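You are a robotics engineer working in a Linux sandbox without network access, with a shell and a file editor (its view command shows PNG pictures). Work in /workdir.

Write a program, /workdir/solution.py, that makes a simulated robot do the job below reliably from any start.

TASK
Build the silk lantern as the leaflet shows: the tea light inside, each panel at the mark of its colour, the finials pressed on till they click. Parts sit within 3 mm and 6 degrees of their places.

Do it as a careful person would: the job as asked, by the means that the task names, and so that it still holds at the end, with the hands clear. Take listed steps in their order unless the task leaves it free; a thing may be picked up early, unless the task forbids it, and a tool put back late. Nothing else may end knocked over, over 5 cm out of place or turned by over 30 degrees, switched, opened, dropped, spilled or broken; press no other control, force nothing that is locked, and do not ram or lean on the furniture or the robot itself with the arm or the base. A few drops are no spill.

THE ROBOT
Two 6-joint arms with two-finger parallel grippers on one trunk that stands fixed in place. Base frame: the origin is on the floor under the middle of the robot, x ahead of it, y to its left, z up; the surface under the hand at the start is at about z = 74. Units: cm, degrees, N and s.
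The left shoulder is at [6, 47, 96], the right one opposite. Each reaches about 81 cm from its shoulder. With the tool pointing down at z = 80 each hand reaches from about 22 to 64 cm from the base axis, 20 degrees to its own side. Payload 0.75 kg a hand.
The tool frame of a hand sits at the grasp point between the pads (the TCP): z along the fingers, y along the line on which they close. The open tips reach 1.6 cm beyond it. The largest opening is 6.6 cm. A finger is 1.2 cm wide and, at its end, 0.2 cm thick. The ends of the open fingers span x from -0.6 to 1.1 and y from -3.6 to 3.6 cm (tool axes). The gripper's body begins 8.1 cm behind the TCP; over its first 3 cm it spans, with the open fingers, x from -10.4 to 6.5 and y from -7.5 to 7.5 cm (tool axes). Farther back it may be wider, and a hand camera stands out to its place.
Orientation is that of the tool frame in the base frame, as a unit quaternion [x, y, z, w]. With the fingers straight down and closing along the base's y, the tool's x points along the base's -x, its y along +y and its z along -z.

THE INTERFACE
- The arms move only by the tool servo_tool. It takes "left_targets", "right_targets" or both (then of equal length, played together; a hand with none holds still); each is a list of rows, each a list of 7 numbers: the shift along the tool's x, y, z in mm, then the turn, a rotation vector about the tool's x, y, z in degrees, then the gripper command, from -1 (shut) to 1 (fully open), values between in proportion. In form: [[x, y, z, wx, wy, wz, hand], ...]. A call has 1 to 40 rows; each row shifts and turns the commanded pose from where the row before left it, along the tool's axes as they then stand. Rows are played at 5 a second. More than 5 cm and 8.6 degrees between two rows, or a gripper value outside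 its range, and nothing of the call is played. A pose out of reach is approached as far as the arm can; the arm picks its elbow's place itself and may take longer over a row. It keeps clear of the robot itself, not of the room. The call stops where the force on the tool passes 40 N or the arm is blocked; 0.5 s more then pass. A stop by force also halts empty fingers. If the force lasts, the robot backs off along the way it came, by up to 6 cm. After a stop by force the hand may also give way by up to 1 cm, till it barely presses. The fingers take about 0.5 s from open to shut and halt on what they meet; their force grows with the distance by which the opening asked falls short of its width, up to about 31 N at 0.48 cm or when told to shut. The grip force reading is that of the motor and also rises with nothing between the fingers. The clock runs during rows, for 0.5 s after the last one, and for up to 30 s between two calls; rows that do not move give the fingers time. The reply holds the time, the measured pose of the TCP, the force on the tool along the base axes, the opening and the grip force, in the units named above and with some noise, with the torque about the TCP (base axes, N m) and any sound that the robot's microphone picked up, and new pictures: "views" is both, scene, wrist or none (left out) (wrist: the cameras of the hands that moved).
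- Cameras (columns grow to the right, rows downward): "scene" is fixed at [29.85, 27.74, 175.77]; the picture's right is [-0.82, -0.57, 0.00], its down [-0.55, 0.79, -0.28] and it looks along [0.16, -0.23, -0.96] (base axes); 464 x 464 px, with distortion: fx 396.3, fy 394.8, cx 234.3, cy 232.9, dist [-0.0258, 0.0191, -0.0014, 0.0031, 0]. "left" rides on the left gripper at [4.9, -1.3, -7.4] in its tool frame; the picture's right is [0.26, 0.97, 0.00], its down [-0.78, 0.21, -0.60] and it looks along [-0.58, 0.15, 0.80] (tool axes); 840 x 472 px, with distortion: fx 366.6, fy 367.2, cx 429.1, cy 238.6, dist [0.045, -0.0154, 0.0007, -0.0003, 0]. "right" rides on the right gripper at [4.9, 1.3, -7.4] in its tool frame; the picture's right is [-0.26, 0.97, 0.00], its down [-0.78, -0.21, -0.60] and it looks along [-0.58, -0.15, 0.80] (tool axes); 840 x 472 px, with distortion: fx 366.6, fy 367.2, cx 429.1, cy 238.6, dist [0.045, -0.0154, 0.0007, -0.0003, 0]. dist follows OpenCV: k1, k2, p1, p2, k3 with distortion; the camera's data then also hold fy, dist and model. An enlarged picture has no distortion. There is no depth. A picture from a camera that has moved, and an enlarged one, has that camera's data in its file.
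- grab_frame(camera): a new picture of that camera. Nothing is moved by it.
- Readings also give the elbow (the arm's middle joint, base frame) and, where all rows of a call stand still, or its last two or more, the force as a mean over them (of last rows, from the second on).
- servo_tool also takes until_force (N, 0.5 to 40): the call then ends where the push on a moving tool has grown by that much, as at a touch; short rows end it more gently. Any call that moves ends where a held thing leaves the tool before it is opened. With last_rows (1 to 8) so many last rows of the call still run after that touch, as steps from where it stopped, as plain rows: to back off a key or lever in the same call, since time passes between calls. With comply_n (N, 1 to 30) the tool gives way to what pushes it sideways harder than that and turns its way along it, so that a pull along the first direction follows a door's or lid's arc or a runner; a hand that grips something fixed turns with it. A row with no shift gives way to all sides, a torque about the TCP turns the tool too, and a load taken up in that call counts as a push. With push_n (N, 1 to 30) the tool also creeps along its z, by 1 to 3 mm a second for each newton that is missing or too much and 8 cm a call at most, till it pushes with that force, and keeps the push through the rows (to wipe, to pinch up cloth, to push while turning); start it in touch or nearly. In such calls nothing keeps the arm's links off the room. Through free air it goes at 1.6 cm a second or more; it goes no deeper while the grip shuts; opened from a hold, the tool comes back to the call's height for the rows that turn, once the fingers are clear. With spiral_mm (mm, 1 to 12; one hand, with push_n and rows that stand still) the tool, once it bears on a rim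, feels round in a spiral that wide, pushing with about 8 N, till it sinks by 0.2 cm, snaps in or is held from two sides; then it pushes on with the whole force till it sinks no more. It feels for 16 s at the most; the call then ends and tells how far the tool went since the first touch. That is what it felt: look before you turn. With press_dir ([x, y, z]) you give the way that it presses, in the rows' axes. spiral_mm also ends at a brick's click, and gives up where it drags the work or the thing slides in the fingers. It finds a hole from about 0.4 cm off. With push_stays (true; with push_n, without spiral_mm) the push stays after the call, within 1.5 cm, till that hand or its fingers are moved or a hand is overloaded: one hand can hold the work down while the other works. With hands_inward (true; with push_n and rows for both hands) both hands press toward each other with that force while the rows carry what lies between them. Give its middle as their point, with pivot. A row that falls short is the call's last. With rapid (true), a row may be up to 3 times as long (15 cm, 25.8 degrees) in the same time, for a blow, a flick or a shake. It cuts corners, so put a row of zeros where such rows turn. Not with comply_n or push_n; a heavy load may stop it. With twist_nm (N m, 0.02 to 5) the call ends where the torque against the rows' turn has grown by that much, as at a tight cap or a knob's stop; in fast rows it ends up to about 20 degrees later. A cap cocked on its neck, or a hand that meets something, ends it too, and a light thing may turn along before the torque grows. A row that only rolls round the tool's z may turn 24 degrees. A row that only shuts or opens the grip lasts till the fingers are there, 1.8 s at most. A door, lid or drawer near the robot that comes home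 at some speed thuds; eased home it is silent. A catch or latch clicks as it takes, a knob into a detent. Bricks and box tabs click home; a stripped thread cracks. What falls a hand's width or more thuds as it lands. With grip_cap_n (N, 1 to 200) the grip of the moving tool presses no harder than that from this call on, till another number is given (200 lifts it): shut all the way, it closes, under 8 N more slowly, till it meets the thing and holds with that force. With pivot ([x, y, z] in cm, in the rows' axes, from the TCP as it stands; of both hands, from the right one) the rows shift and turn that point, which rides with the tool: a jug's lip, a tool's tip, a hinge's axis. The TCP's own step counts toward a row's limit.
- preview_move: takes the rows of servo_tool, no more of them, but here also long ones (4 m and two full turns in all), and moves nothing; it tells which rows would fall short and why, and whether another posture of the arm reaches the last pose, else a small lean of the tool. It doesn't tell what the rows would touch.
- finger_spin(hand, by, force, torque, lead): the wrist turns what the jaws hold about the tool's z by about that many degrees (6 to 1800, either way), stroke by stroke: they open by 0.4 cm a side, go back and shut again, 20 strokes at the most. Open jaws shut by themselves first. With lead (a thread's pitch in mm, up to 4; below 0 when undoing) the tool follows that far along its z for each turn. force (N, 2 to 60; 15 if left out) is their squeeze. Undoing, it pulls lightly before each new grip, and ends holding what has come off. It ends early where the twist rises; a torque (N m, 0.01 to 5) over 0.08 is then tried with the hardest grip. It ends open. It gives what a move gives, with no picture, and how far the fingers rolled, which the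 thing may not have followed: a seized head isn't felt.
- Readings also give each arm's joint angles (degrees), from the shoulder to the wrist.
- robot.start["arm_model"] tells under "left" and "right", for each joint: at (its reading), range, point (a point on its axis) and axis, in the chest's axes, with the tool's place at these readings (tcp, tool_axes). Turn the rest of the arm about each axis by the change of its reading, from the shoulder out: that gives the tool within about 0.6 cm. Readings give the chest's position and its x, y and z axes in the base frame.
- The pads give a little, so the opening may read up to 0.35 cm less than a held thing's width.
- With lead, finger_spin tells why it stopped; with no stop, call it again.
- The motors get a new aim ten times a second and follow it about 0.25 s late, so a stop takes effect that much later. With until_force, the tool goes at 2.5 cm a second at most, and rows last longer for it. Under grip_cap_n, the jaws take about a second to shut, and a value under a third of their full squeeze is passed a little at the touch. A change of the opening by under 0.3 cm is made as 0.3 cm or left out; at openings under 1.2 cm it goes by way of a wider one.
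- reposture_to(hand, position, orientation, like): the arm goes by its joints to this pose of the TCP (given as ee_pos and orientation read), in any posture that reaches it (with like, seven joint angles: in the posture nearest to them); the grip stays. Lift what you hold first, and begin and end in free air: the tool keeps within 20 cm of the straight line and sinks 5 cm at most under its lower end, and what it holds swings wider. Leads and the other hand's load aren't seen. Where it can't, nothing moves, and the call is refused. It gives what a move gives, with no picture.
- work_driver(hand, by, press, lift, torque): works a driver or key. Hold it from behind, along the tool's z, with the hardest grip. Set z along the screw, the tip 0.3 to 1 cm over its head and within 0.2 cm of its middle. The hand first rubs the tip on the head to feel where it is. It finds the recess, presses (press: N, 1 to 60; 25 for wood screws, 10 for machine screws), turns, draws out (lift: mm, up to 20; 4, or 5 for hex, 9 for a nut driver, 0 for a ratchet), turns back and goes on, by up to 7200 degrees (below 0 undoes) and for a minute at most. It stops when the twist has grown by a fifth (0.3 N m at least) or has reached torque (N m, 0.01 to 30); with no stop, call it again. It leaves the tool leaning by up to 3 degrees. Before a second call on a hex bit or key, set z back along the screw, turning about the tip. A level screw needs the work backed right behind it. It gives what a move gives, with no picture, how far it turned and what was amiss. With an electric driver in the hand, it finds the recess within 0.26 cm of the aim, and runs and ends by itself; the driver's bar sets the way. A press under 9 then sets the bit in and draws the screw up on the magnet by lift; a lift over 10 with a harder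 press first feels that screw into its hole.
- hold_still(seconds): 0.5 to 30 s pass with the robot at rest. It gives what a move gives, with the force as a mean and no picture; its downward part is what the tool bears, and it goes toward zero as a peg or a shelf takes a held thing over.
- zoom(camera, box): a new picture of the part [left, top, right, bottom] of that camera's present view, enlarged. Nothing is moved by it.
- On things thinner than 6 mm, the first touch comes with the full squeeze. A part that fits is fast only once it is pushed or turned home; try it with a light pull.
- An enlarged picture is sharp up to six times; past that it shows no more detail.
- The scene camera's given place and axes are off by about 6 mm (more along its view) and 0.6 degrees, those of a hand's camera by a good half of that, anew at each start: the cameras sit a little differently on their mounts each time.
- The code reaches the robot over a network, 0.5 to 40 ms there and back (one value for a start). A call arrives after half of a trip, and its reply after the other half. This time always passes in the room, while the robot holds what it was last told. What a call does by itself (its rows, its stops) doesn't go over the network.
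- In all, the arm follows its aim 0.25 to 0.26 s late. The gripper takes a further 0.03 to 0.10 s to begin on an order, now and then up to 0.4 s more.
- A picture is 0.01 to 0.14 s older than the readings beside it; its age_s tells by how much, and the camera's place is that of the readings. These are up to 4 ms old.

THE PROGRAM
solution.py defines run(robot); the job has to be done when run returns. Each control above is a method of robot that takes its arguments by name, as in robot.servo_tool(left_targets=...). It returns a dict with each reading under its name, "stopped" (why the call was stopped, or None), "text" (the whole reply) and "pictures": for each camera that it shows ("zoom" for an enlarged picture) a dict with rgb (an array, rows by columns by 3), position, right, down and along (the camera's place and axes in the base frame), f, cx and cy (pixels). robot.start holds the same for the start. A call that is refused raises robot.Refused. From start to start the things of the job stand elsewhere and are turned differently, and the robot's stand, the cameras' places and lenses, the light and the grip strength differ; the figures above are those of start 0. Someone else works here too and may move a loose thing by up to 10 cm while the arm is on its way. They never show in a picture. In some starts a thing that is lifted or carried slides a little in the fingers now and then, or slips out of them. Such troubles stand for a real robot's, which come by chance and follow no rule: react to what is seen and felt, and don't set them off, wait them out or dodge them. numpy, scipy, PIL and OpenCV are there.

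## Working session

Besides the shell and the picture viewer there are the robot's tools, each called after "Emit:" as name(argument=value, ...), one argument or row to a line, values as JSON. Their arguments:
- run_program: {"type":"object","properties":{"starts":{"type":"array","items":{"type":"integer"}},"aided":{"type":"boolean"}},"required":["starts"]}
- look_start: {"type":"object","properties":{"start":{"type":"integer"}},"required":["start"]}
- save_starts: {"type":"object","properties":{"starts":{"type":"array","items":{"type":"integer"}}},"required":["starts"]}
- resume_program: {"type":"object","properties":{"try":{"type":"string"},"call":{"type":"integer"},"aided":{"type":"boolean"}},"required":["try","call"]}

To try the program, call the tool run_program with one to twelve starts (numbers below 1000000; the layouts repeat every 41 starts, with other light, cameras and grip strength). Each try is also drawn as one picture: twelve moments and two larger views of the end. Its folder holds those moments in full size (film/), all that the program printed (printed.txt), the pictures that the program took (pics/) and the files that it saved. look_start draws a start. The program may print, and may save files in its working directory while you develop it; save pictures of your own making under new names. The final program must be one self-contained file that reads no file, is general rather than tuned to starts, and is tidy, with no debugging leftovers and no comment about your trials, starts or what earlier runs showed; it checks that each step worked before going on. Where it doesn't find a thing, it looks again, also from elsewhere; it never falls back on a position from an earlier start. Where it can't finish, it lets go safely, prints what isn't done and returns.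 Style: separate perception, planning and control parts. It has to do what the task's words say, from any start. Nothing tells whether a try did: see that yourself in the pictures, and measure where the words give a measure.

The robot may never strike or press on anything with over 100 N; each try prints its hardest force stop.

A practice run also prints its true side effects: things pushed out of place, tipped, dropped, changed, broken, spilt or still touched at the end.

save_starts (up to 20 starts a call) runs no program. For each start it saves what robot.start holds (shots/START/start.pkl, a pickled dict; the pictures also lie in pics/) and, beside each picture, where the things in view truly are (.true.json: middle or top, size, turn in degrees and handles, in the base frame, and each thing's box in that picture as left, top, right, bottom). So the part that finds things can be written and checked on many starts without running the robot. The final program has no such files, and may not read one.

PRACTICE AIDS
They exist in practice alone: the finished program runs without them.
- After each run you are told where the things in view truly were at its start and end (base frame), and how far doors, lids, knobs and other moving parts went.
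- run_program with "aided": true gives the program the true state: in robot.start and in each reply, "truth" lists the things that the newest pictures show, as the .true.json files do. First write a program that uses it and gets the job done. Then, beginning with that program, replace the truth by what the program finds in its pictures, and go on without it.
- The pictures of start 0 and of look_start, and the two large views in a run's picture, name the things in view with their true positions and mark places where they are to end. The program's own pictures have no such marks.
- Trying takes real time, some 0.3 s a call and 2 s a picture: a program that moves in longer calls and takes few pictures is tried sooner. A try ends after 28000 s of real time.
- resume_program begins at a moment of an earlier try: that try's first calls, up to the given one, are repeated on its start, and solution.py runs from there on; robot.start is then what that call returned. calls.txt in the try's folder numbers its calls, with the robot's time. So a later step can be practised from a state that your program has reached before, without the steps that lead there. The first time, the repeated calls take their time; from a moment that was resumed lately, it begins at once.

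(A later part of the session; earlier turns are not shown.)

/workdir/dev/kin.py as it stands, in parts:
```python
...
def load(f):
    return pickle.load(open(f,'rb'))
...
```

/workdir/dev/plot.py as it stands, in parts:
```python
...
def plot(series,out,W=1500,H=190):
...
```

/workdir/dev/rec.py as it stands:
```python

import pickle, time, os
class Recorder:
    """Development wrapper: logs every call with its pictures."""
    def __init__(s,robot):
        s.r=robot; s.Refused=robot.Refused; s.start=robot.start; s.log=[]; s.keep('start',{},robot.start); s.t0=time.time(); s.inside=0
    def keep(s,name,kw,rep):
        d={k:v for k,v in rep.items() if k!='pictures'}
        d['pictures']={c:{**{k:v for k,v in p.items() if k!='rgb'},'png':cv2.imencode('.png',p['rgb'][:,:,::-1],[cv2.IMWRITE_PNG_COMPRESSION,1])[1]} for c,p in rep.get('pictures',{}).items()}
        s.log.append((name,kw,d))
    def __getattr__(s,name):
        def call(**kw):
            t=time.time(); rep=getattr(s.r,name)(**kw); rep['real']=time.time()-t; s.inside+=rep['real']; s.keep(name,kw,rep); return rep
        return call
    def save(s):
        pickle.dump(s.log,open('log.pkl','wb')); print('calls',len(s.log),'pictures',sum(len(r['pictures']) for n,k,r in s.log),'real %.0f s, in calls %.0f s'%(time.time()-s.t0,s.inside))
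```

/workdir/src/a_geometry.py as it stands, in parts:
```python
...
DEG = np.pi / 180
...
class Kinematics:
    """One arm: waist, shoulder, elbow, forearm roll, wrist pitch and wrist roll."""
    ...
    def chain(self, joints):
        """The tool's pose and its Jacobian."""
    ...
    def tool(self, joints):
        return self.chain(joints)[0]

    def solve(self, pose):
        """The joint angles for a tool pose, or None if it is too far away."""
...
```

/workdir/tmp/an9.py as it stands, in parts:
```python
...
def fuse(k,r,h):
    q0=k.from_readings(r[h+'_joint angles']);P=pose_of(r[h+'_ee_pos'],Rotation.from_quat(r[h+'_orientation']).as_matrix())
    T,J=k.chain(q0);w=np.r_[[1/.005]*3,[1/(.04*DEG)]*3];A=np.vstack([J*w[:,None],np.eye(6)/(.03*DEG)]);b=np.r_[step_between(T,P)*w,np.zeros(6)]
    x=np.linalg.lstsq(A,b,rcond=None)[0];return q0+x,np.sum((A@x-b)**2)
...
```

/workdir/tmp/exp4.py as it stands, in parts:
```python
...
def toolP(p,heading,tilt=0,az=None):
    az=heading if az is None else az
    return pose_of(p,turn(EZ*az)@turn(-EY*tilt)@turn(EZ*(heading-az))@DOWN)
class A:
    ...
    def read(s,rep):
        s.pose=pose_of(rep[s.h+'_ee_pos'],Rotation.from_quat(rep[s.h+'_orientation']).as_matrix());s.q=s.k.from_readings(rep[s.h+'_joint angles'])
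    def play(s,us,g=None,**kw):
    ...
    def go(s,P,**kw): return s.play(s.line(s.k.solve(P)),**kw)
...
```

View /workdir/tmp/a.png

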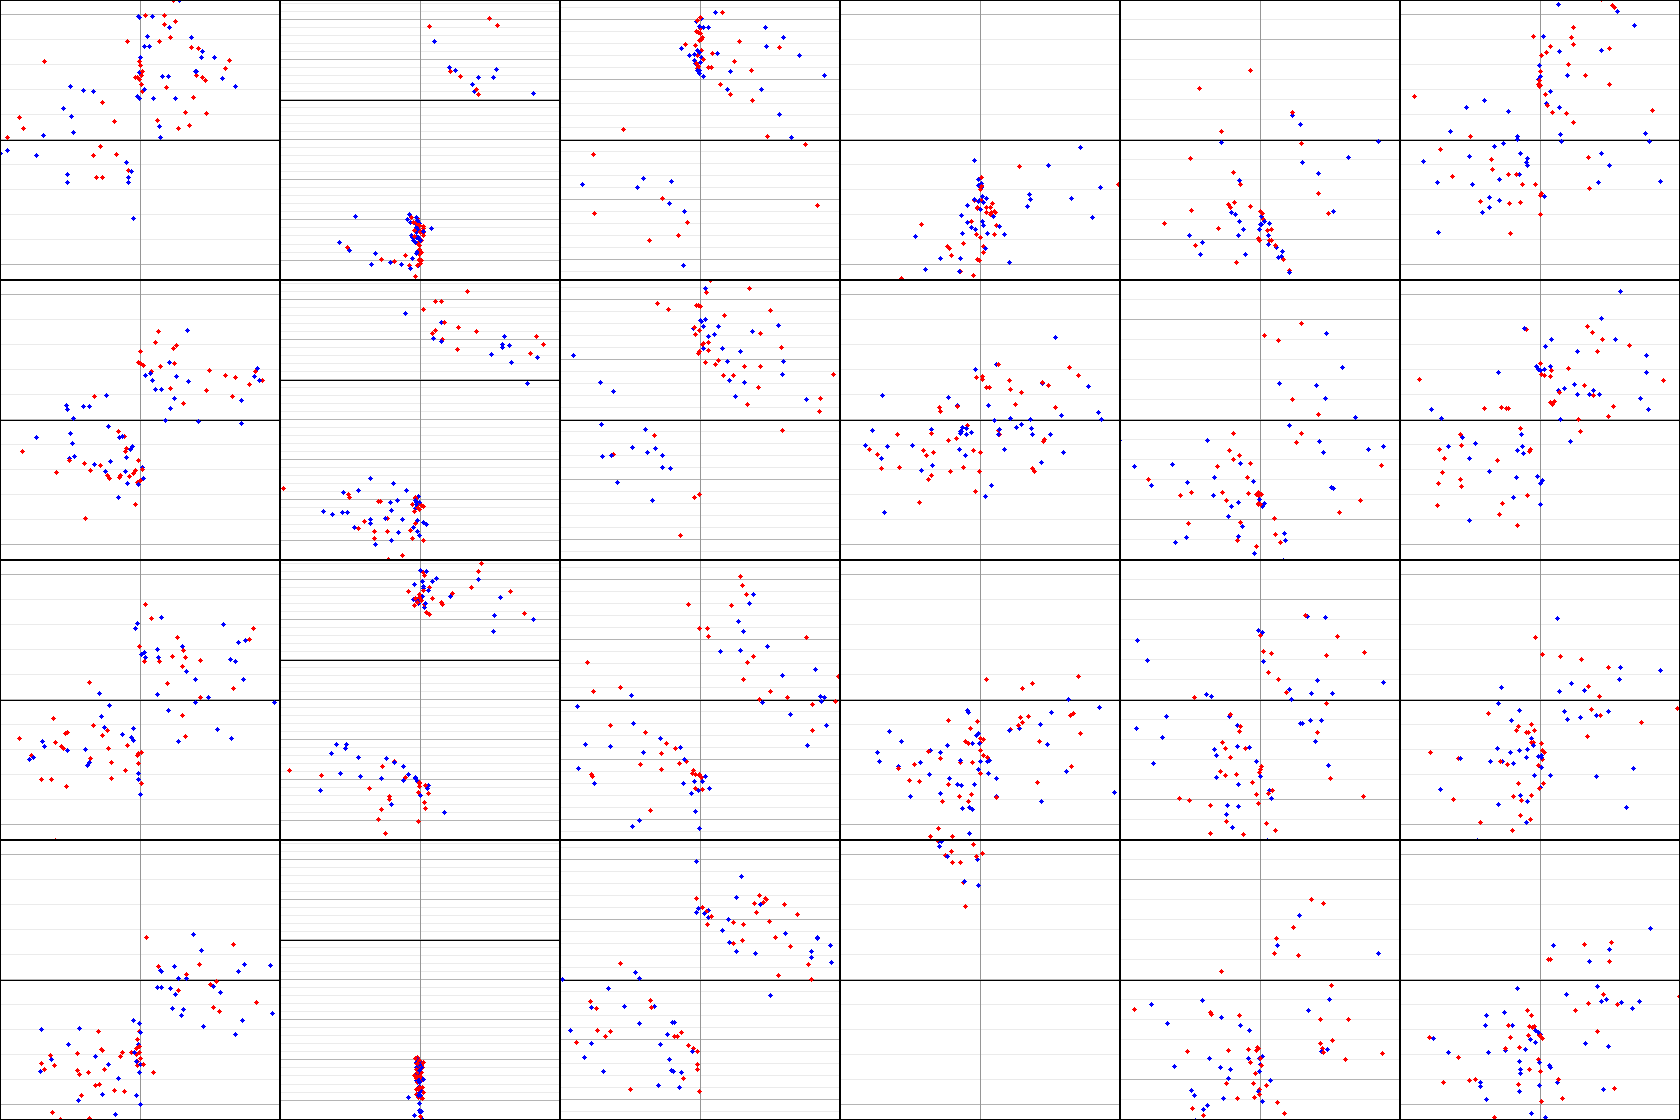

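```bash
cd /workdir; cat > tmp/an10.py <<'E'
exec(open('tmp/an9.py').read().split('ims=[]')[0])
for run in('009_start2','009_start20'):
  L=pickle.load(open(f'runs/{run}/log.pkl','rb'));marks=[i for i,l in enumerate(L) if 'mark' in l[2]]
  for h,m in zip(('left','right'),marks):
    k=Kinematics(h);F=[fuse(k,l[2],h) for l in L[m:m+91]];Y=np.array([f[0] for f in F])/DEG;U=np.array([l[2]['u'] for l in L[m:m+91]])/DEG
    D=np.diff(Y,axis=0);DU=np.diff(U,axis=0);E=(U-Y)[1:];Res=np.full((90,6),np.nan)
    print(run,h,'q',Y[0])
    for j in range(6):
        s=np.abs(D[:,j])>.12
        if s.sum()<15:continue
        A=np.c_[np.ones(90),np.sign(D[:,j]),DU];x=np.linalg.lstsq(A[s],E[s,j],rcond=None)[0];x0=np.linalg.lstsq(A[s,:2],E[s,j],rcond=None)[0]
        Res[s,j]=(E[:,j]-A[:,:2]@x0)[s]
        print(j,s.sum(),x,'sd %.3f -> %.3f'%(np.nanstd(Res[:,j]),np.std((E[:,j]-A@x)[s])))
    C=np.ma.corrcoef(np.ma.masked_invalid(Res).T);print(np.round(C.filled(0),2))
E
python3 tmp/an10.py
```

```text
009_start2 left q [-56.631  27.434  67.505   0.012  85.017  -1.198]
0 64 [ 0.171  0.101  0.017 -0.003  0.02   0.03  -0.071  0.018] sd 0.152 -> 0.147
1 28 [-0.782  1.138 -0.128  0.015 -0.003 -0.2   -0.091  0.146] sd 0.259 -> 0.205
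2 47 [ 0.231  0.491 -0.104 -0.073 -0.234 -0.259  0.372  0.146] sd 0.506 -> 0.450
3 47 [-0.417  0.042 -0.002 -0.021  0.01   0.152  0.026  0.011] sd 0.139 -> 0.118
4 62 [-0.477 -0.048 -0.023  0.027  0.039  0.035  0.177 -0.105] sd 0.315 -> 0.275
5 68 [ 0.055  0.093 -0.049 -0.018  0.     0.012 -0.027  0.111] sd 0.194 -> 0.185
[[ 1.    0.98 -0.5  -0.24  0.34  0.75]
 [ 0.98  1.   -0.79 -0.47  0.42  0.52]
 [-0.5  -0.79  1.    0.23 -0.66 -0.19]
 [-0.24 -0.47  0.23  1.   -0.03 -0.21]
 [ 0.34  0.42 -0.66 -0.03  1.    0.31]
 [ 0.75  0.52 -0.19 -0.21  0.31  1.  ]]
009_start2 right q [56.519 29.505 66.883  0.02  84.493  1.212]
0 70 [ 0.03   0.17  -0.046  0.004  0.017  0.005 -0.008  0.016] sd 0.110 -> 0.108
1 61 [-0.581  1.019 -0.025  0.05   0.062 -0.169  0.106  0.015] sd 0.422 -> 0.388
2 61 [ 0.294  0.163  0.033  0.006  0.047  0.174 -0.017 -0.067] sd 0.482 -> 0.465
3 76 [-0.041 -0.01   0.015 -0.006 -0.01   0.124  0.01  -0.023] sd 0.115 -> 0.102
4 67 [-0.331 -0.078  0.077 -0.01   0.057  0.025  0.243 -0.032] sd 0.327 -> 0.290
5 71 [ 0.034  0.025 -0.044  0.013  0.009  0.019 -0.021  0.17 ] sd 0.172 -> 0.151
[[ 1.   -0.17  0.14 -0.33 -0.24  0.65]
 [-0.17  1.   -0.46 -0.27  0.48 -0.01]
 [ 0.14 -0.46  1.   -0.06 -0.74  0.1 ]
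 [-0.33 -0.27 -0.06  1.    0.02 -0.21]
 [-0.24  0.48 -0.74  0.02  1.   -0.15]
 [ 0.65 -0.01  0.1  -0.21 -0.15  1.  ]]
009_start20 left q [-56.317  29.137  67.54   -0.005  84.549  -1.801]
0 70 [-0.041  0.048  0.111 -0.004  0.015  0.056 -0.015  0.034] sd 0.123 -> 0.109
1 43 [-0.417  0.941 -0.129  0.097  0.054 -0.045  0.134  0.063] sd 0.476 -> 0.417
2 70 [-0.036  0.492  0.048 -0.023 -0.204  0.032 -0.009  0.042] sd 0.411 -> 0.386
3 62 [-0.239 -0.026  0.002 -0.001 -0.011  0.158 -0.028 -0.018] sd 0.133 -> 0.117
4 68 [-0.177  0.002 -0.036  0.033  0.052  0.073  0.181 -0.002] sd 0.297 -> 0.257
5 64 [-0.184  0.019 -0.016 -0.015  0.011  0.047  0.003  0.203] sd 0.177 -> 0.154
[[ 1.    0.29 -0.43 -0.26  0.29  0.7 ]
 [ 0.29  1.   -0.56 -0.28  0.56  0.11]
 [-0.43 -0.56  1.    0.05 -0.68 -0.16]
 [-0.26 -0.28  0.05  1.   -0.08 -0.37]
 [ 0.29  0.56 -0.68 -0.08  1.    0.16]
 [ 0.7   0.11 -0.16 -0.37  0.16  1.  ]]
009_start20 right q [56.485 30.977 67.139 -0.592 84.954  2.115]
0 68 [-0.212  0.116  0.07  -0.011  0.008 -0.028  0.01  -0.005] sd 0.107 -> 0.103
2 72 [-0.003  0.423 -0.048  0.023 -0.02  -0.025  0.01  -0.001] sd 0.265 -> 0.261
3 68 [ 0.732  0.023  0.013  0.007  0.018  0.147 -0.025  0.024] sd 0.111 -> 0.100
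4 63 [-0.352  0.012  0.028  0.116  0.03  -0.052  0.225 -0.041] sd 0.283 -> 0.251
5 61 [-0.263 -0.009  0.021  0.018 -0.037  0.017  0.014  0.199] sd 0.187 -> 0.161
[[ 1.    0.   -0.06 -0.15  0.05  0.55]
 [ 0.    0.    0.    0.    0.    0.  ]
 [-0.06  0.    1.    0.03 -0.66  0.02]
 [-0.15  0.    0.03  1.    0.04 -0.32]
 [ 0.05  0.   -0.66  0.04  1.   -0.33]
 [ 0.55  0.    0.02 -0.32 -0.33  1.  ]]
```

```bash
cd /workdir; cat > tmp/an11.py <<'E'
exec(open('tmp/an9.py').read().split('ims=[]')[0])
D=[]
for run in('009_start2','009_start20'):
  L=pickle.load(open(f'runs/{run}/log.pkl','rb'));marks=[i for i,l in enumerate(L) if 'mark' in l[2]]
  for h,m in zip(('left','right'),marks):
    k=Kinematics(h);Y=np.array([fuse(k,l[2],h)[0] for l in L[m:m+91]]);U=np.array([l[2]['u'] for l in L[m:m+91]]);J=k.chain(U.mean(0))[1];J[:3]/=100
    D.append((Y,U,J))
def sim(U,J,tp,tr,lam,w,N,sub=2):
    W=np.diag([1,1,1,w,w,w]);A=W@J;G=A.T@np.linalg.inv(A@A.T+lam**2*np.eye(6))@A
    q=U[0].copy();out=[q.copy()]
    for a,b in zip(U,U[1:]):
        for t in [a+(b-a)*(i+1)/sub for i in range(sub)]+[b]*3:
            for it in range(N):
                e=J@(t-q)
                if e[:3]@e[:3]<tp*tp and e[3:]@e[3:]<tr*tr:break
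                q=q+G@(t-q)
        out.append(q.copy())
    return np.array(out)
def score(*a):
    out=[]
    for Y,U,J in D[:3]:
        E=(sim(U,J,*a)-Y)[1:]/DEG;d=np.diff(Y,axis=0)/DEG;r=[]
        for j in range(6):
            s=np.abs(d[:,j])>.2;A=np.c_[np.ones(90),np.sign(d[:,j])][s];r.append(np.std(E[s,j]-A@np.linalg.lstsq(A,E[s,j],rcond=None)[0]))
        out.append(r)
    return np.mean(out,0)
if __name__=='__main__':
  b=score(1e-6,1e-6,1e-4,1,5);print(b);res=[]
  for a in itertools.product([.001,.0015,.002],[.005,.01,.02],[.01,.03,.05,.1,.2],[.1,.2,.3,.5,1],[50]):
    s=score(*a);res.append(((s/b).mean(),a,s))
  res.sort(key=lambda x:x[0])
  for r in res[:12]:print(r)
E
time python3 tmp/an11.py
```

```text
[0.126 0.338 0.451 0.123 0.302 0.181]
(np.float64(0.9971972392350325), (0.002, 0.01, 0.03, 0.2, 50), array([0.126, 0.34 , 0.454, 0.121, 0.299, 0.18 ]))
(np.float64(0.997283788543618), (0.0015, 0.01, 0.03, 0.2, 50), array([0.126, 0.34 , 0.454, 0.121, 0.299, 0.18 ]))
(np.float64(0.9973720262016154), (0.001, 0.01, 0.03, 0.2, 50), array([0.126, 0.34 , 0.454, 0.121, 0.299, 0.18 ]))
(np.float64(0.9973899005504515), (0.002, 0.01, 0.01, 0.1, 50), array([0.126, 0.338, 0.451, 0.122, 0.3  , 0.181]))
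(np.float64(0.9974143302650943), (0.0015, 0.01, 0.01, 0.1, 50), array([0.126, 0.338, 0.451, 0.122, 0.3  , 0.181]))
(np.float64(0.9974509371405897), (0.001, 0.01, 0.01, 0.1, 50), array([0.126, 0.338, 0.451, 0.122, 0.3  , 0.181]))
(np.float64(0.9974693606508044), (0.001, 0.005, 0.03, 0.2, 50), array([0.126, 0.34 , 0.454, 0.121, 0.299, 0.18 ]))
(np.float64(0.9974974203863897), (0.001, 0.005, 0.01, 0.1, 50), array([0.126, 0.338, 0.451, 0.122, 0.3  , 0.181]))
(np.float64(0.9975208546700974), (0.0015, 0.005, 0.01, 0.1, 50), array([0.126, 0.338, 0.451, 0.122, 0.3  , 0.181]))
(np.float64(0.9975209492191124), (0.002, 0.005, 0.01, 0.1, 50), array([0.126, 0.338, 0.451, 0.122, 0.3  , 0.181]))
(np.float64(0.9975243035790197), (0.0015, 0.005, 0.03, 0.2, 50), array([0.126, 0.34 , 0.454, 0.121, 0.299, 0.18 ]))
(np.float64(0.9975258478390003), (0.002, 0.005, 0.03, 0.2, 50), array([0.126, 0.34 , 0.454, 0.121, 0.299, 0.18 ]))
real	0m3.590s
user	0m3.539s
sys	0m0.230s
```

```bash
cd /workdir; python3 - <<'E'
s=open('tmp/exp4.py').read().split('def run(robot)')[0]
s+='''
def run(robot):
    r=Recorder(robot);rng=np.random.default_rng(1)
    def mark(m): r.log[-1][2].setdefault('marks',[]).append(m)
    try:
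        arms={h:A(r,h) for h in('left','right')}
        arms['right'].go(toolP([32,-42,103],20*DEG));a=arms['left']
        a.go(toolP([33,6,97],-55*DEG));mid=np.array([0,-.5,0,0,0,0])*DEG;D=np.array([0,.35,0,0,0,0])*DEG
        u=a.q+mid;a.play([u]*3)
        for dith in(0,1):
            mark('ramp%d'%dith)
            for sg,n in((1,14),(-1,28),(1,14)):
                for i in range(n):
                    u=u+np.array([1*dith,0,0,1*dith,1*dith,1])*.06*DEG*sg
                    a.play([u+D,u] if dith else [u])
        mark('steps');u0=u.copy()
        for i in range(60):
            u1=u0+rng.uniform(-1,1,6)*np.array([.5,0,0,.6,.9,.7])*DEG
            a.play([u+(u1-u)*f+D*s for f,s in((.5,1),(1,0),(1,1),(1,0))]);u=u1
        for j in(1,2):
            mark('stroke%d'%j);u=a.q+mid
            for i in range(16):
                u1=u.copy();u1[j]=a.q[j]+(rng.uniform(.2,1)*DEG+.7*DEG)*(1 if i%4<2 else -1)+(-1*DEG if j==1 and i%4>=2 else 0)
                a.play([u+(u1-u)*f for f in(.4,.6,.8,1,1)]);u=u1
        a.go(toolP([40,52,90],0),g=-1);a.go(toolP([45,50,78],0));mark('press');u=a.u.copy()
        for i in range(26):
            Jm=a.k.chain(u)[1];u=u+np.linalg.solve(Jm,[0,0,-.3,0,0,0]);rep=a.play([u]*3)
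            if rep['stopped']:break
        a.go(toolP([45,50,80],0));mark('end')
    finally: r.save()
'''
open('tmp/exp5.py','w').write(s)
E
cat src/a_geometry.py dev/rec.py tmp/exp5.py > solution.py
```

```text
(no output)
```

Emit:
run_program(
  starts=[2,20],
  aided=true,
)

```text
start 2: the program ran to its end; ended at 246 s after 224 calls; force stops 1, the hardest at 40 N; side effects: none; picture: runs/010_start2/film.png
truly, at the start (base frame, cm): lantern base middle [46.8, 5.8, 80.3], turned 14.0 degrees; grooved post middle [47.3, -11.4, 79.5], turned -89.0 degrees; grooved post middle [53.8, -11.3, 79.5], turned -89.0 degrees; grooved post middle [47.4, -17.4, 79.5], turned -89.0 degrees; grooved post middle [53.9, -17.3, 79.5], turned -89.0 degrees; battery tea light middle [32.4, 24.2, 76.7], turned -149.0 degrees; red silk panel middle [46.0, 25.7, 79.3], turned -83.0 degrees; blue silk panel middle [56.9, 27.1, 79.3], turned -83.0 degrees; black silk panel middle [51.5, 26.4, 79.3], turned -83.0 degrees; yellow silk panel middle [40.6, 25.0, 79.3], turned -83.0 degrees; lantern top frame middle [36.1, -19.0, 76.4], turned -89.0 degrees; gold finial middle [48.0, -23.1, 75.8], turned 91.0 degrees; gold finial middle [55.9, -21.0, 75.8], turned 38.0 degrees; gold finial middle [53.9, -28.0, 75.8], turned 91.0 degrees; panel board middle [46.1, 25.7, 75.3], turned -83.0 degrees; post board middle [42.9, -18.9, 75.2], turned -89.0 degrees
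truly, at the end (base frame, cm): lantern base middle [46.8, 5.8, 80.3], turned 14.0 degrees; grooved post middle [47.3, -11.4, 79.5], turned -89.0 degrees; grooved post middle [53.8, -11.3, 79.5], turned -89.0 degrees; grooved post middle [47.4, -17.4, 79.5], turned -89.0 degrees; grooved post middle [53.9, -17.3, 79.5], turned -89.0 degrees; battery tea light middle [32.4, 24.2, 76.7], turned -149.0 degrees; red silk panel middle [46.0, 25.7, 79.3], turned -83.0 degrees; blue silk panel middle [56.9, 27.1, 79.3], turned -83.0 degrees; black silk panel middle [51.5, 26.4, 79.3], turned -83.0 degrees; yellow silk panel middle [40.6, 25.0, 79.3], turned -83.0 degrees; lantern top frame middle [36.1, -19.0, 76.4], turned -89.0 degrees; gold finial middle [48.0, -23.1, 75.8], turned 91.0 degrees; gold finial middle [55.9, -21.0, 75.8], turned 38.0 degrees; gold finial middle [51.5, -33.2, 75.0], turned 66.0 degrees; gold finial middle [53.9, -28.0, 75.8], turned 91.0 degrees; panel board middle [46.1, 25.7, 75.3], turned -83.0 degrees
STOP stopped in row 3 (left hand): the force on the tool passed its limit at 40 N (the readings are from after the stop); the commanded pose is now the measured one
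calls 225 pictures 3 real 155 s, in calls 154 s

start 20: the program ran to its end; ended at 251 s after 224 calls; force stops 1, the hardest at 44 N; side effects: none; picture: runs/010_start20/film.png
truly, at the start (base frame, cm): lantern base middle [46.8, 2.7, 80.3], turned 31.0 degrees; grooved post middle [50.3, -15.6, 79.5], turned -97.0 degrees; grooved post middle [56.7, -16.4, 79.5], turned -97.0 degrees; grooved post middle [49.5, -21.6, 79.5], turned -97.0 degrees; grooved post middle [56.0, -22.4, 79.5], turned -97.0 degrees; battery tea light middle [34.8, 20.2, 76.7], turned 138.0 degrees; red silk panel middle [46.2, 25.2, 79.3], turned -81.0 degrees; blue silk panel middle [57.0, 26.9, 79.3], turned -81.0 degrees; black silk panel middle [51.6, 26.1, 79.3], turned -81.0 degrees; yellow silk panel middle [40.7, 24.4, 79.3], turned -81.0 degrees; lantern top frame middle [38.1, -21.7, 76.4], turned -97.0 degrees; gold finial middle [49.3, -27.3, 75.8], turned 83.0 degrees; gold finial middle [53.9, -32.0, 75.8], turned -106.0 degrees; gold finial middle [48.8, -37.7, 75.0], turned -139.0 degrees; gold finial middle [54.1, -38.4, 75.0], turned 107.0 degrees; panel board middle [46.3, 25.3, 75.3], turned -81.0 degrees
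truly, at the end (base frame, cm): lantern base middle [46.8, 2.7, 80.3], turned 31.0 degrees; grooved post middle [50.3, -15.6, 79.5], turned -97.0 degrees; grooved post middle [56.7, -16.4, 79.5], turned -97.0 degrees; grooved post middle [49.5, -21.6, 79.5], turned -97.0 degrees; grooved post middle [56.0, -22.4, 79.5], turned -97.0 degrees; battery tea light middle [34.8, 20.2, 76.7], turned 138.0 degrees; red silk panel middle [46.2, 25.2, 79.3], turned -81.0 degrees; blue silk panel middle [57.0, 26.9, 79.3], turned -81.0 degrees; black silk panel middle [51.6, 26.1, 79.3], turned -81.0 degrees; yellow silk panel middle [40.7, 24.4, 79.3], turned -81.0 degrees; lantern top frame middle [38.1, -21.7, 76.4], turned -97.0 degrees; gold finial middle [49.3, -27.3, 75.8], turned 83.0 degrees; gold finial middle [53.9, -32.0, 75.8], turned -106.0 degrees; gold finial middle [48.8, -37.7, 75.0], turned -139.0 degrees; gold finial middle [54.1, -38.4, 75.0], turned 107.0 degrees; panel board middle [46.3, 25.3, 75.3], turned -81.0 degrees
STOP stopped in row 3 (left hand): the force on the tool passed its limit at 44 N (the readings are from after the stop); the commanded pose is now the measured one
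calls 225 pictures 3 real 156 s, in calls 156 s
```

```bash
cd /workdir; cat > tmp/an12.py <<'E'
exec(open('tmp/an9.py').read().split('ims=[]')[0])
sys.path.insert(0,'dev');from plot import plot
S=[]
for run in('010_start2','010_start20'):
    L=pickle.load(open(f'runs/{run}/log.pkl','rb'));M={m:i for i,l in enumerate(L) for m in l[2].get('marks',[])};h='left';k=Kinematics(h)
    Y=np.array([fuse(k,l[2],h)[0] for l in L])/DEG;U=np.array([l[2].get('u',np.zeros(6)) for l in L])/DEG;E=U-Y
    a,b=M['ramp0'],M['steps']
    S+=[('y 1,5,6,7',(Y[a:b]-Y[a])[:,[0,3,4,5]]),('e 1,5,6,7',E[a:b][:,[0,3,4,5]]),('y 2,4',(Y[a:b]-Y[a])[:,[1,2]])]
    a,b=M['steps'],M['stroke1'];d=np.diff(Y[a:b+1],axis=0);e=E[a+1:b+1]
    for j in(0,3,4,5):
        print(run,j,' '.join('%.2f+-%.3f'%(e[x,j].mean(),e[x,j].std()) for x in(d[:,j]>.08,d[:,j]<-.08)))
    print('others',d[:,1:3].std(0))
    for j,(a,b) in((1,(M['stroke1'],M['stroke2'])),(2,(M['stroke2'],M['stroke2']+16))):
        for i in range(a+1,b+1,1 if run=='010_start2' else 3):print(j,Y[i]-Y[i-1],'e %.2f'%E[i,j])
    for i in range(M['press'],M['end']+1):print(L[i][2]['left_ee_pos'],L[i][2].get('left_mean force',L[i][2]['left_wrist_force']),L[i][2]['left_torque'],E[i])
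plot(S,'tmp/a.png',H=200)
E
python3 tmp/an12.py
```

```text
010_start2 0 0.22+-0.058 0.02+-0.067
010_start2 3 -0.21+-0.142 -0.40+-0.086
010_start2 4 -0.17+-0.193 -0.42+-0.165
010_start2 5 0.18+-0.153 -0.03+-0.114
others [0.019 0.099]
1 [ 0.012  1.107 -0.067  0.128  0.045  0.034] e 0.55
1 [-0.1    0.688  0.048  0.179  0.147 -0.108] e 0.34
1 [-0.04  -0.548 -0.013  0.002 -0.084 -0.013] e -1.92
1 [ 0.045 -0.454 -0.13  -0.012  0.148  0.02 ] e -2.05
1 [-0.033  1.409  0.024 -0.022 -0.203 -0.017] e 0.33
1 [ 0.02   1.029 -0.005  0.005 -0.114  0.003] e 0.49
1 [-0.021 -0.007 -0.046  0.044  0.481  0.011] e -1.96
1 [ 0.063 -0.166  0.018 -0.082 -0.02   0.035] e -2.02
1 [ 0.002  0.74   0.028  0.064 -0.26   0.049] e 0.55
1 [-0.011  1.165 -0.009 -0.02   0.077 -0.043] e 0.33
1 [ 0.001 -0.054 -0.216 -0.024  0.23   0.003] e -2.12
1 [ 0.02  -0.357 -0.074 -0.001  0.005  0.009] e -2.00
1 [-0.031  0.782  0.066  0.014 -0.325  0.022] e 0.32
1 [0.021 0.683 0.038 0.047 0.031 0.002] e 0.56
1 [-0.026 -0.126 -0.077 -0.058  0.149 -0.041] e -2.13
1 [ 0.01  -0.072  0.038 -0.011 -0.021  0.005] e -2.07
2 [-0.103 -0.01   0.25   0.33   0.175 -0.182] e 0.74
2 [-0.06   0.011  0.976  0.033 -0.164  0.025] e 0.64
2 [ 0.011  0.01  -1.585 -0.012  0.359 -0.004] e 0.10
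2 [ 0.036  0.002 -1.749  0.001  0.042  0.021] e 0.13
2 [-0.043 -0.006  0.523  0.069  0.031 -0.021] e 0.66
2 [ 0.032  0.004  0.526 -0.063  0.009  0.011] e 1.10
2 [-0.014 -0.003 -1.482  0.038  0.011  0.001] e -0.12
2 [ 0.013 -0.004 -1.589 -0.075  0.01  -0.042] e -0.16
2 [ 0.004 -0.024  0.591  0.042 -0.286  0.033] e 0.39
2 [-0.005  0.04   0.633  0.002  0.155  0.015] e 0.58
2 [ 0.004  0.027 -1.083 -0.017 -0.006 -0.012] e -0.13
2 [-0.043 -0.036 -1.285 -0.    -0.079 -0.01 ] e -0.13
2 [-0.006  0.011  0.174 -0.043 -0.018 -0.001] e 0.89
2 [ 0.009 -0.025  0.509  0.012 -0.004  0.001] e 0.46
2 [ 0.003  0.004 -1.168  0.005  0.231  0.007] e -0.13
2 [-0.002 -0.048 -1.178 -0.021 -0.183  0.004] e -0.28
[44.38, 49.87, 78.45] [-6.0, -0.4, 1.8] [0.03, 0.18, -0.06] [-0.274  1.273 -1.187  1.115 -0.423 -1.203]
[44.52, 49.78, 78.05] [-4.66, 0.0, 2.69] [0.03, 0.22, -0.08] [-0.121  1.029 -1.019  1.125 -0.189 -0.984]
[44.55, 49.77, 77.67] [-5.51, -0.35, 2.52] [0.0, 0.13, -0.02] [-0.12   0.869 -0.948  1.19  -0.119 -1.004]
[44.57, 49.76, 77.37] [-5.48, -0.11, 2.56] [0.04, 0.19, -0.07] [-0.103  0.819 -0.864  1.198 -0.19  -1.002]
[44.7, 49.77, 77.12] [-5.49, -0.52, 2.51] [0.0, 0.23, -0.05] [-0.101  0.74  -0.571  1.199 -0.367 -1.003]
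[44.72, 49.77, 76.79] [-5.13, -0.02, 2.79] [0.0, 0.18, -0.04] [-0.096  0.679 -0.525  1.201 -0.363 -1.004]
[44.77, 49.77, 76.48] [-4.79, -0.04, 2.74] [0.04, 0.2, -0.07] [-0.089  0.626 -0.454  1.207 -0.315 -1.006]
[44.79, 49.77, 76.15] [-4.92, -0.01, 2.67] [0.05, 0.2, -0.04] [-0.083  0.548 -0.405  1.208 -0.295 -1.006]
[44.81, 49.78, 75.81] [-4.92, -0.36, 3.01] [0.01, 0.24, -0.05] [-0.09   0.463 -0.336  1.204 -0.304 -1.01 ]
[44.87, 49.73, 75.59] [-3.33, 0.35, 2.25] [-0.01, 0.1, -0.06] [-0.012  0.579 -0.344  1.225 -0.239 -0.989]
[44.89, 49.73, 75.56] [-5.71, 0.95, 10.63] [0.02, 0.35, -0.02] [-0.01   0.989 -0.369  1.228 -0.552 -0.99 ]
[44.9, 49.74, 75.55] [-9.06, 0.18, 18.76] [0.01, 0.51, -0.05] [-0.021  1.405 -0.358  1.223 -0.982 -0.992]
[44.92, 49.76, 75.52] [-12.2, 1.53, 26.46] [-0.02, 0.71, 0.03] [-0.053  1.82  -0.392  1.231 -1.288 -1.007]
[44.93, 49.76, 75.51] [-15.39, 0.02, 30.18] [-0.01, 0.75, -0.02] [-0.052  2.266 -0.44   1.232 -1.638 -1.006]
[44.94, 49.75, 75.57] [-18.31, 0.38, 34.3] [-0.04, 0.15, 0.03] [-0.055  2.806 -0.464  1.304 -2.148 -0.986]
[44.3, 49.67, 80.59] [-0.6, 0.2, -4.0] [0.01, -0.19, 0.05] [-0.034  1.113 -0.486  1.163 -1.935 -0.811]
010_start20 0 0.16+-0.075 -0.07+-0.080
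010_start20 3 -0.07+-0.098 -0.20+-0.098
010_start20 4 -0.04+-0.224 -0.21+-0.167
010_start20 5 0.15+-0.144 -0.02+-0.155
others [0.024 0.118]
1 [-0.051  0.739  0.025  0.195 -0.145 -0.027] e 0.83
1 [ 0.019 -0.64  -0.102 -0.003  0.26   0.009] e -1.88
1 [ 0.015 -0.607  0.187 -0.103 -0.019  0.111] e -1.37
1 [-0.008  0.609  0.024  0.05   0.036 -0.07 ] e 0.89
1 [-0.028  0.503  0.18   0.099 -0.29  -0.016] e 0.65
1 [ 0.018 -0.254 -0.184 -0.131  0.184  0.049] e -1.91
2 [-0.014 -0.07   0.816  0.12  -0.132 -0.011] e 0.09
2 [-0.01   0.019 -0.916 -0.013  0.148  0.036] e -0.69
2 [ 0.028  0.019 -1.068 -0.01   0.291  0.013] e -0.48
2 [-0.034 -0.031  1.157 -0.033 -0.02  -0.013] e 0.14
2 [-0.02  -0.046  1.032 -0.122 -0.294 -0.005] e 0.06
2 [-0.015  0.019 -1.23  -0.007 -0.017 -0.021] e -0.22
[44.74, 49.55, 78.25] [-5.9, 0.7, 1.1] [0.01, 0.14, -0.04] [ 0.195  0.544 -0.354  1.24  -0.576 -0.98 ]
[44.9, 49.56, 77.91] [-3.94, -0.33, 2.77] [0.04, 0.14, -0.01] [ 0.191  0.41  -0.221  1.28  -0.275 -0.995]
[44.91, 49.54, 77.56] [-3.45, -0.32, 2.74] [0.01, 0.2, -0.03] [ 0.212  0.322 -0.194  1.318 -0.229 -1.001]
[44.95, 49.54, 77.23] [-2.76, -0.27, 2.82] [0.03, 0.11, -0.04] [ 0.226  0.242 -0.123  1.299 -0.179 -0.994]
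[44.93, 49.55, 77.0] [-3.64, -0.27, 2.52] [0.0, 0.21, -0.04] [ 0.207  0.314 -0.067  1.316 -0.424 -1.006]
[44.98, 49.55, 76.66] [-3.19, -0.43, 2.93] [0.02, 0.18, -0.03] [ 0.213  0.237 -0.033  1.321 -0.288 -0.967]
[45.0, 49.55, 76.32] [-3.6, -0.47, 2.74] [0.02, 0.17, -0.02] [ 0.211  0.151  0.029  1.347 -0.289 -0.977]
[45.07, 49.56, 76.06] [-1.58, 0.03, 2.68] [-0.01, 0.12, -0.02] [ 0.216  0.197  0.051  1.327 -0.164 -0.973]
[45.08, 49.56, 75.8] [-0.75, 0.13, 2.65] [0.01, 0.19, -0.03] [ 0.22   0.285 -0.013  1.331 -0.087 -0.975]
[45.09, 49.58, 75.69] [-1.88, 0.09, 6.98] [0.0, 0.24, 0.02] [ 0.198  0.573 -0.027  1.321 -0.325 -0.981]
[45.1, 49.58, 75.68] [-7.33, 1.21, 14.24] [0.01, 0.32, 0.02] [ 0.199  0.999 -0.025  1.322 -0.745 -0.981]
[45.11, 49.59, 75.66] [-8.37, 1.1, 21.58] [-0.03, 0.57, 0.01] [ 0.189  1.425 -0.057  1.317 -1.094 -0.983]
[45.12, 49.6, 75.66] [-12.75, 0.56, 28.91] [-0.01, 0.68, 0.02] [ 0.178  1.89  -0.114  1.314 -1.428 -0.987]
[45.13, 49.61, 75.65] [-15.65, 0.2, 33.82] [0.03, 0.74, 0.0] [ 0.167  2.323 -0.128  1.309 -1.839 -0.989]
[45.09, 49.47, 75.68] [-19.66, -2.11, 35.48] [-0.06, 0.19, 0.06] [ 0.316  2.829 -0.188  1.451 -2.393 -0.87 ]
[44.77, 49.48, 80.7] [-0.7, -0.2, -3.9] [-0.02, -0.15, 0.0] [ 0.265  0.745  0.476  1.238 -2.315 -0.866]
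```

View /workdir/tmp/a.png

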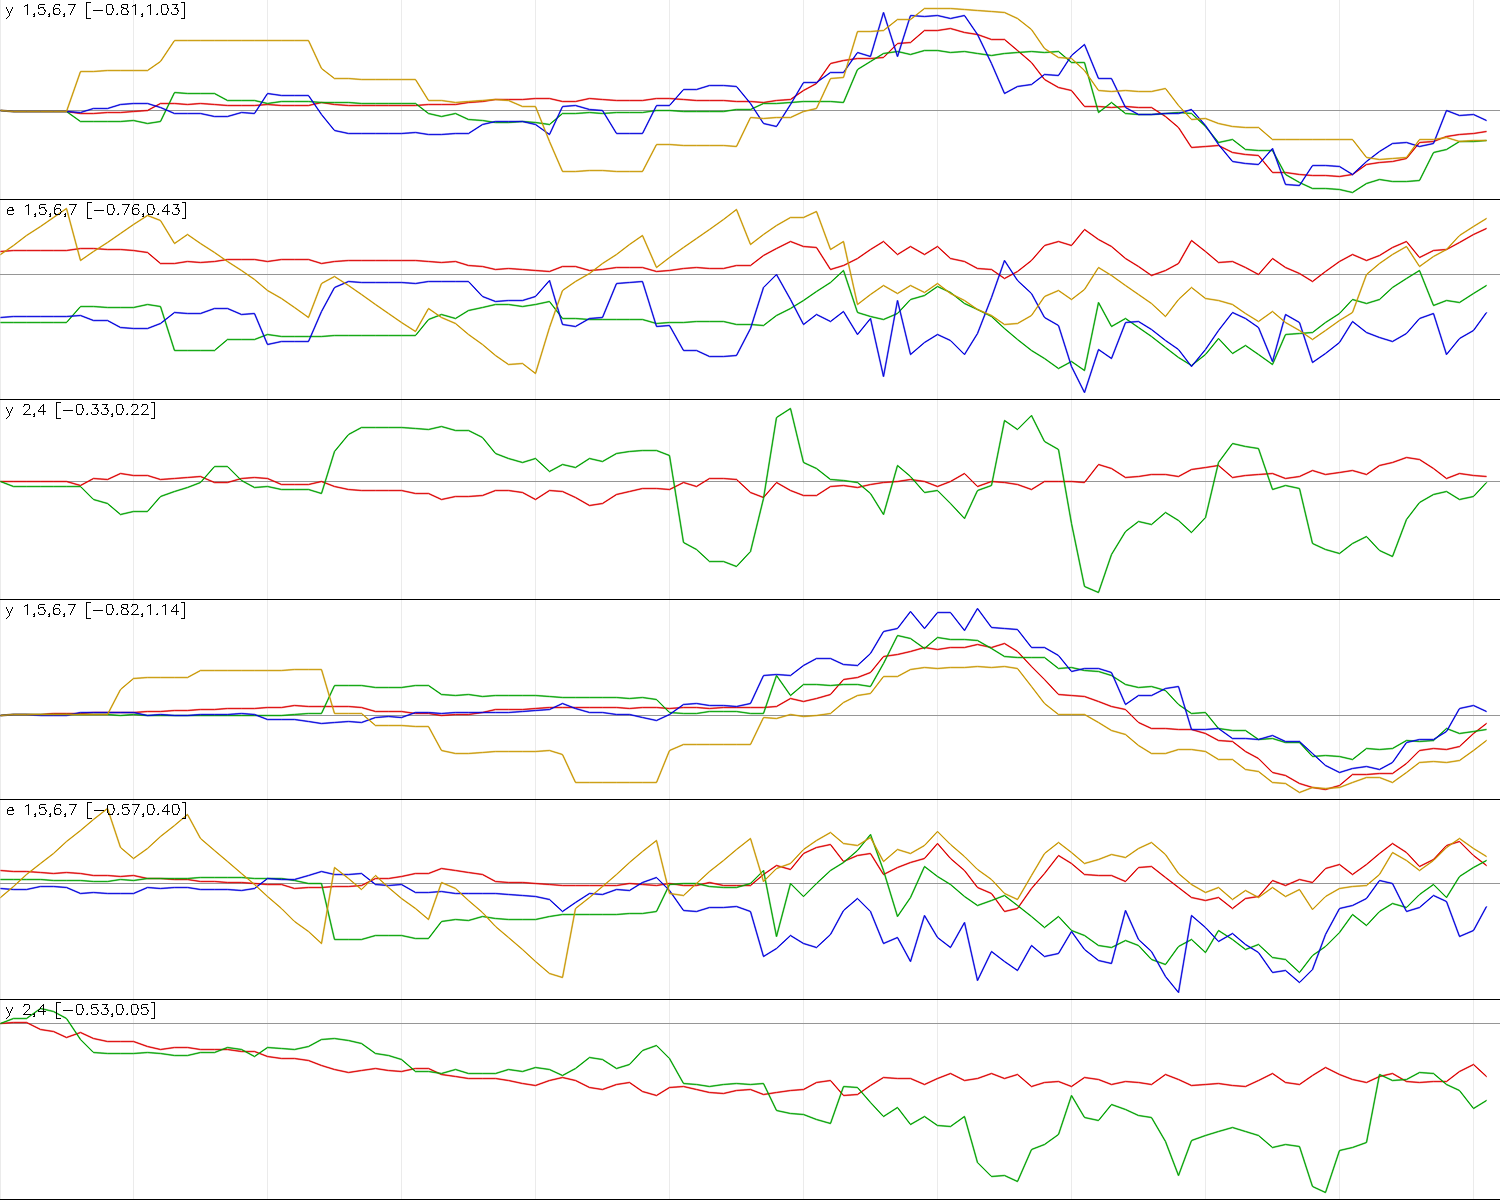

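```bash
cd /workdir; python3 - <<'E'
s=open('tmp/exp4.py').read().split('def run(robot)')[0]
s+='''
def run(robot):
    r=Recorder(robot);rng=np.random.default_rng(1)
    def mark(m): r.log[-1][2].setdefault('marks',[]).append(m)
    def repost(a,u):
        P=a.k.tool(u);sd=a.k.side;like=np.insert(u/DEG*[-sd,1,1,-sd,1,-sd],2,0)
        rep=r.reposture_to(hand=a.h,position=P[:3,3].tolist(),orientation=Rotation.from_matrix(P[:3,:3]).as_quat().tolist(),like=like.tolist())
        a.cmd=P;a.u=u;a.read(rep);r.log[-1][2]['u']=u.copy();return rep
    try:
        arms={h:A(r,h) for h in('left','right')}
        arms['right'].go(toolP([32,-42,103],20*DEG));a=arms['left']
        a.go(toolP([33,6,97],-55*DEG));mid=np.array([0,-.5,0,0,0,0])*DEG;D=np.array([0,.35,0,0,0,0])*DEG
        u=a.q+mid;a.play([u]*3)
        mark('ab');d=np.array([.6,0,0,.7,.9,.8])*DEG
        for i in range(20):
            u1=u+d*(1 if i%2==0 else -1);a.play([u+(u1-u)*f for f in(.5,1,1)]);u=u1
        mark('ab1')
        for i in range(20):
            u1=u+d*(1 if i%2==0 else -1);a.play([u1]);u=u1
        mark('steps');u0=u.copy()
        for i in range(40):
            u=u0+rng.uniform(-1,1,6)*np.array([.5,0,0,.6,.9,.7])*DEG;rep=repost(a,u)
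            if i<2:print(rep['text'])
        mark('ramp')
        for i in range(30):
            u=u+np.array([1,0,0,1,1,1])*.05*DEG*(1 if i<15 else -1);repost(a,u)
        mark('hold')
        for i in range(4):a.play([u]*2)
        mark('end')
        print(r.preview_move(left_targets=[[0,0,-400,0,0,0,1]])['text'])
    finally: r.save()
'''
open('tmp/exp6.py','w').write(s)
E
cat src/a_geometry.py dev/rec.py tmp/exp6.py > solution.py
```

```text
(no output)
```

Emit:
run_program(
  starts=[20],
  aided=true,
)

```text
start 20: the program ran to its end; ended at 99 s after 118 calls; force stops 0; side effects: none; picture: runs/011_start20/film.png
truly, at the start (base frame, cm): lantern base middle [46.8, 2.7, 80.3], turned 31.0 degrees; grooved post middle [50.3, -15.6, 79.5], turned -97.0 degrees; grooved post middle [56.7, -16.4, 79.5], turned -97.0 degrees; grooved post middle [49.5, -21.6, 79.5], turned -97.0 degrees; grooved post middle [56.0, -22.4, 79.5], turned -97.0 degrees; battery tea light middle [34.8, 20.2, 76.7], turned 138.0 degrees; red silk panel middle [46.2, 25.2, 79.3], turned -81.0 degrees; blue silk panel middle [57.0, 26.9, 79.3], turned -81.0 degrees; black silk panel middle [51.6, 26.1, 79.3], turned -81.0 degrees; yellow silk panel middle [40.7, 24.4, 79.3], turned -81.0 degrees; lantern top frame middle [38.1, -21.7, 76.4], turned -97.0 degrees; gold finial middle [49.3, -27.3, 75.8], turned 83.0 degrees; gold finial middle [53.9, -32.0, 75.8], turned -106.0 degrees; gold finial middle [48.8, -37.7, 75.0], turned -139.0 degrees; gold finial middle [54.1, -38.4, 75.0], turned 107.0 degrees; panel board middle [46.3, 25.3, 75.3], turned -81.0 degrees
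truly, at the end (base frame, cm): lantern base middle [46.8, 2.7, 80.3], turned 31.0 degrees; grooved post middle [50.3, -15.6, 79.5], turned -97.0 degrees; grooved post middle [56.7, -16.4, 79.5], turned -97.0 degrees; grooved post middle [49.5, -21.6, 79.5], turned -97.0 degrees; grooved post middle [56.0, -22.4, 79.5], turned -97.0 degrees; battery tea light middle [34.8, 20.2, 76.7], turned 138.0 degrees; red silk panel middle [46.2, 25.2, 79.3], turned -81.0 degrees; blue silk panel middle [57.0, 26.9, 79.3], turned -81.0 degrees; black silk panel middle [51.6, 26.1, 79.3], turned -81.0 degrees; yellow silk panel middle [40.7, 24.4, 79.3], turned -81.0 degrees; lantern top frame middle [38.1, -21.7, 76.4], turned -97.0 degrees; gold finial middle [49.3, -27.3, 75.8], turned 83.0 degrees; gold finial middle [53.9, -32.0, 75.8], turned -106.0 degrees; gold finial middle [48.8, -37.7, 75.0], turned -139.0 degrees; gold finial middle [54.1, -38.4, 75.0], turned 107.0 degrees; panel board middle [46.3, 25.3, 75.3], turned -81.0 degrees
t: 44.3
left_ee_pos: [33.19, 6.51, 97.53]
left_orientation: [0.456, 0.89, 0.005, 0.004]
left_wrist_force: [1.0, -1.1, 2.7]
left_torque: [0.12, 0.12, -0.02]
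left_finger_gap: 6.59
left_grasp_force: 0.1
left_joint angles: [56.4, 26.7, 0.0, 68.2, -0.7, 84.8, 2.1]
left_elbow: [16.41, 31.3, 120.1]
right_ee_pos: [31.91, -41.93, 102.81]
right_orientation: [-0.172, 0.985, -0.006, -0.005]
right_wrist_force: [1.7, 0.3, -0.3]
right_torque: [0.05, -0.09, 0.0]
right_finger_gap: 6.59
right_grasp_force: 0.0
right_joint angles: [11.6, -17.2, 0.0, 114.1, -0.7, 83.6, -8.2]
right_elbow: [2.9, -47.63, 126.39]
chest position: [0.01, -0.01, 95.99]
chest axes: [[1.0, 0.0, 0.0], [0.0, 1.0, 0.0], [0.0, 0.0, 1.0]]
t: 45.0
left_ee_pos: [32.77, 6.55, 97.39]
left_orientation: [0.456, 0.89, 0.001, -0.006]
left_wrist_force: [-3.0, 4.7, -0.8]
left_torque: [-0.15, -0.12, 0.03]
left_finger_gap: 6.59
left_grasp_force: 0.2
left_joint angles: [56.4, 26.9, 0.0, 68.3, 0.2, 85.6, 2.1]
left_elbow: [16.41, 31.3, 120.1]
right_ee_pos: [31.92, -41.91, 102.82]
right_orientation: [-0.172, 0.985, -0.006, -0.005]
right_wrist_force: [2.5, 0.5, -0.2]
right_torque: [0.05, -0.06, 0.05]
right_finger_gap: 6.59
right_grasp_force: 0.2
right_joint angles: [11.6, -17.2, 0.0, 114.1, -0.7, 83.7, -8.2]
right_elbow: [2.9, -47.63, 126.39]
chest position: [0.01, -0.01, 95.99]
chest axes: [[1.0, 0.0, 0.0], [0.0, 1.0, 0.0], [0.0, 0.0, 1.0]]
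left hand would fall short: row 1 (row 1: joint 5 at its end (1 is at the shoulder); short by 25.3 cm and 0.0 degrees; no clear posture reaches the last pose from here)
calls 119 pictures 3 real 62 s, in calls 62 s
```

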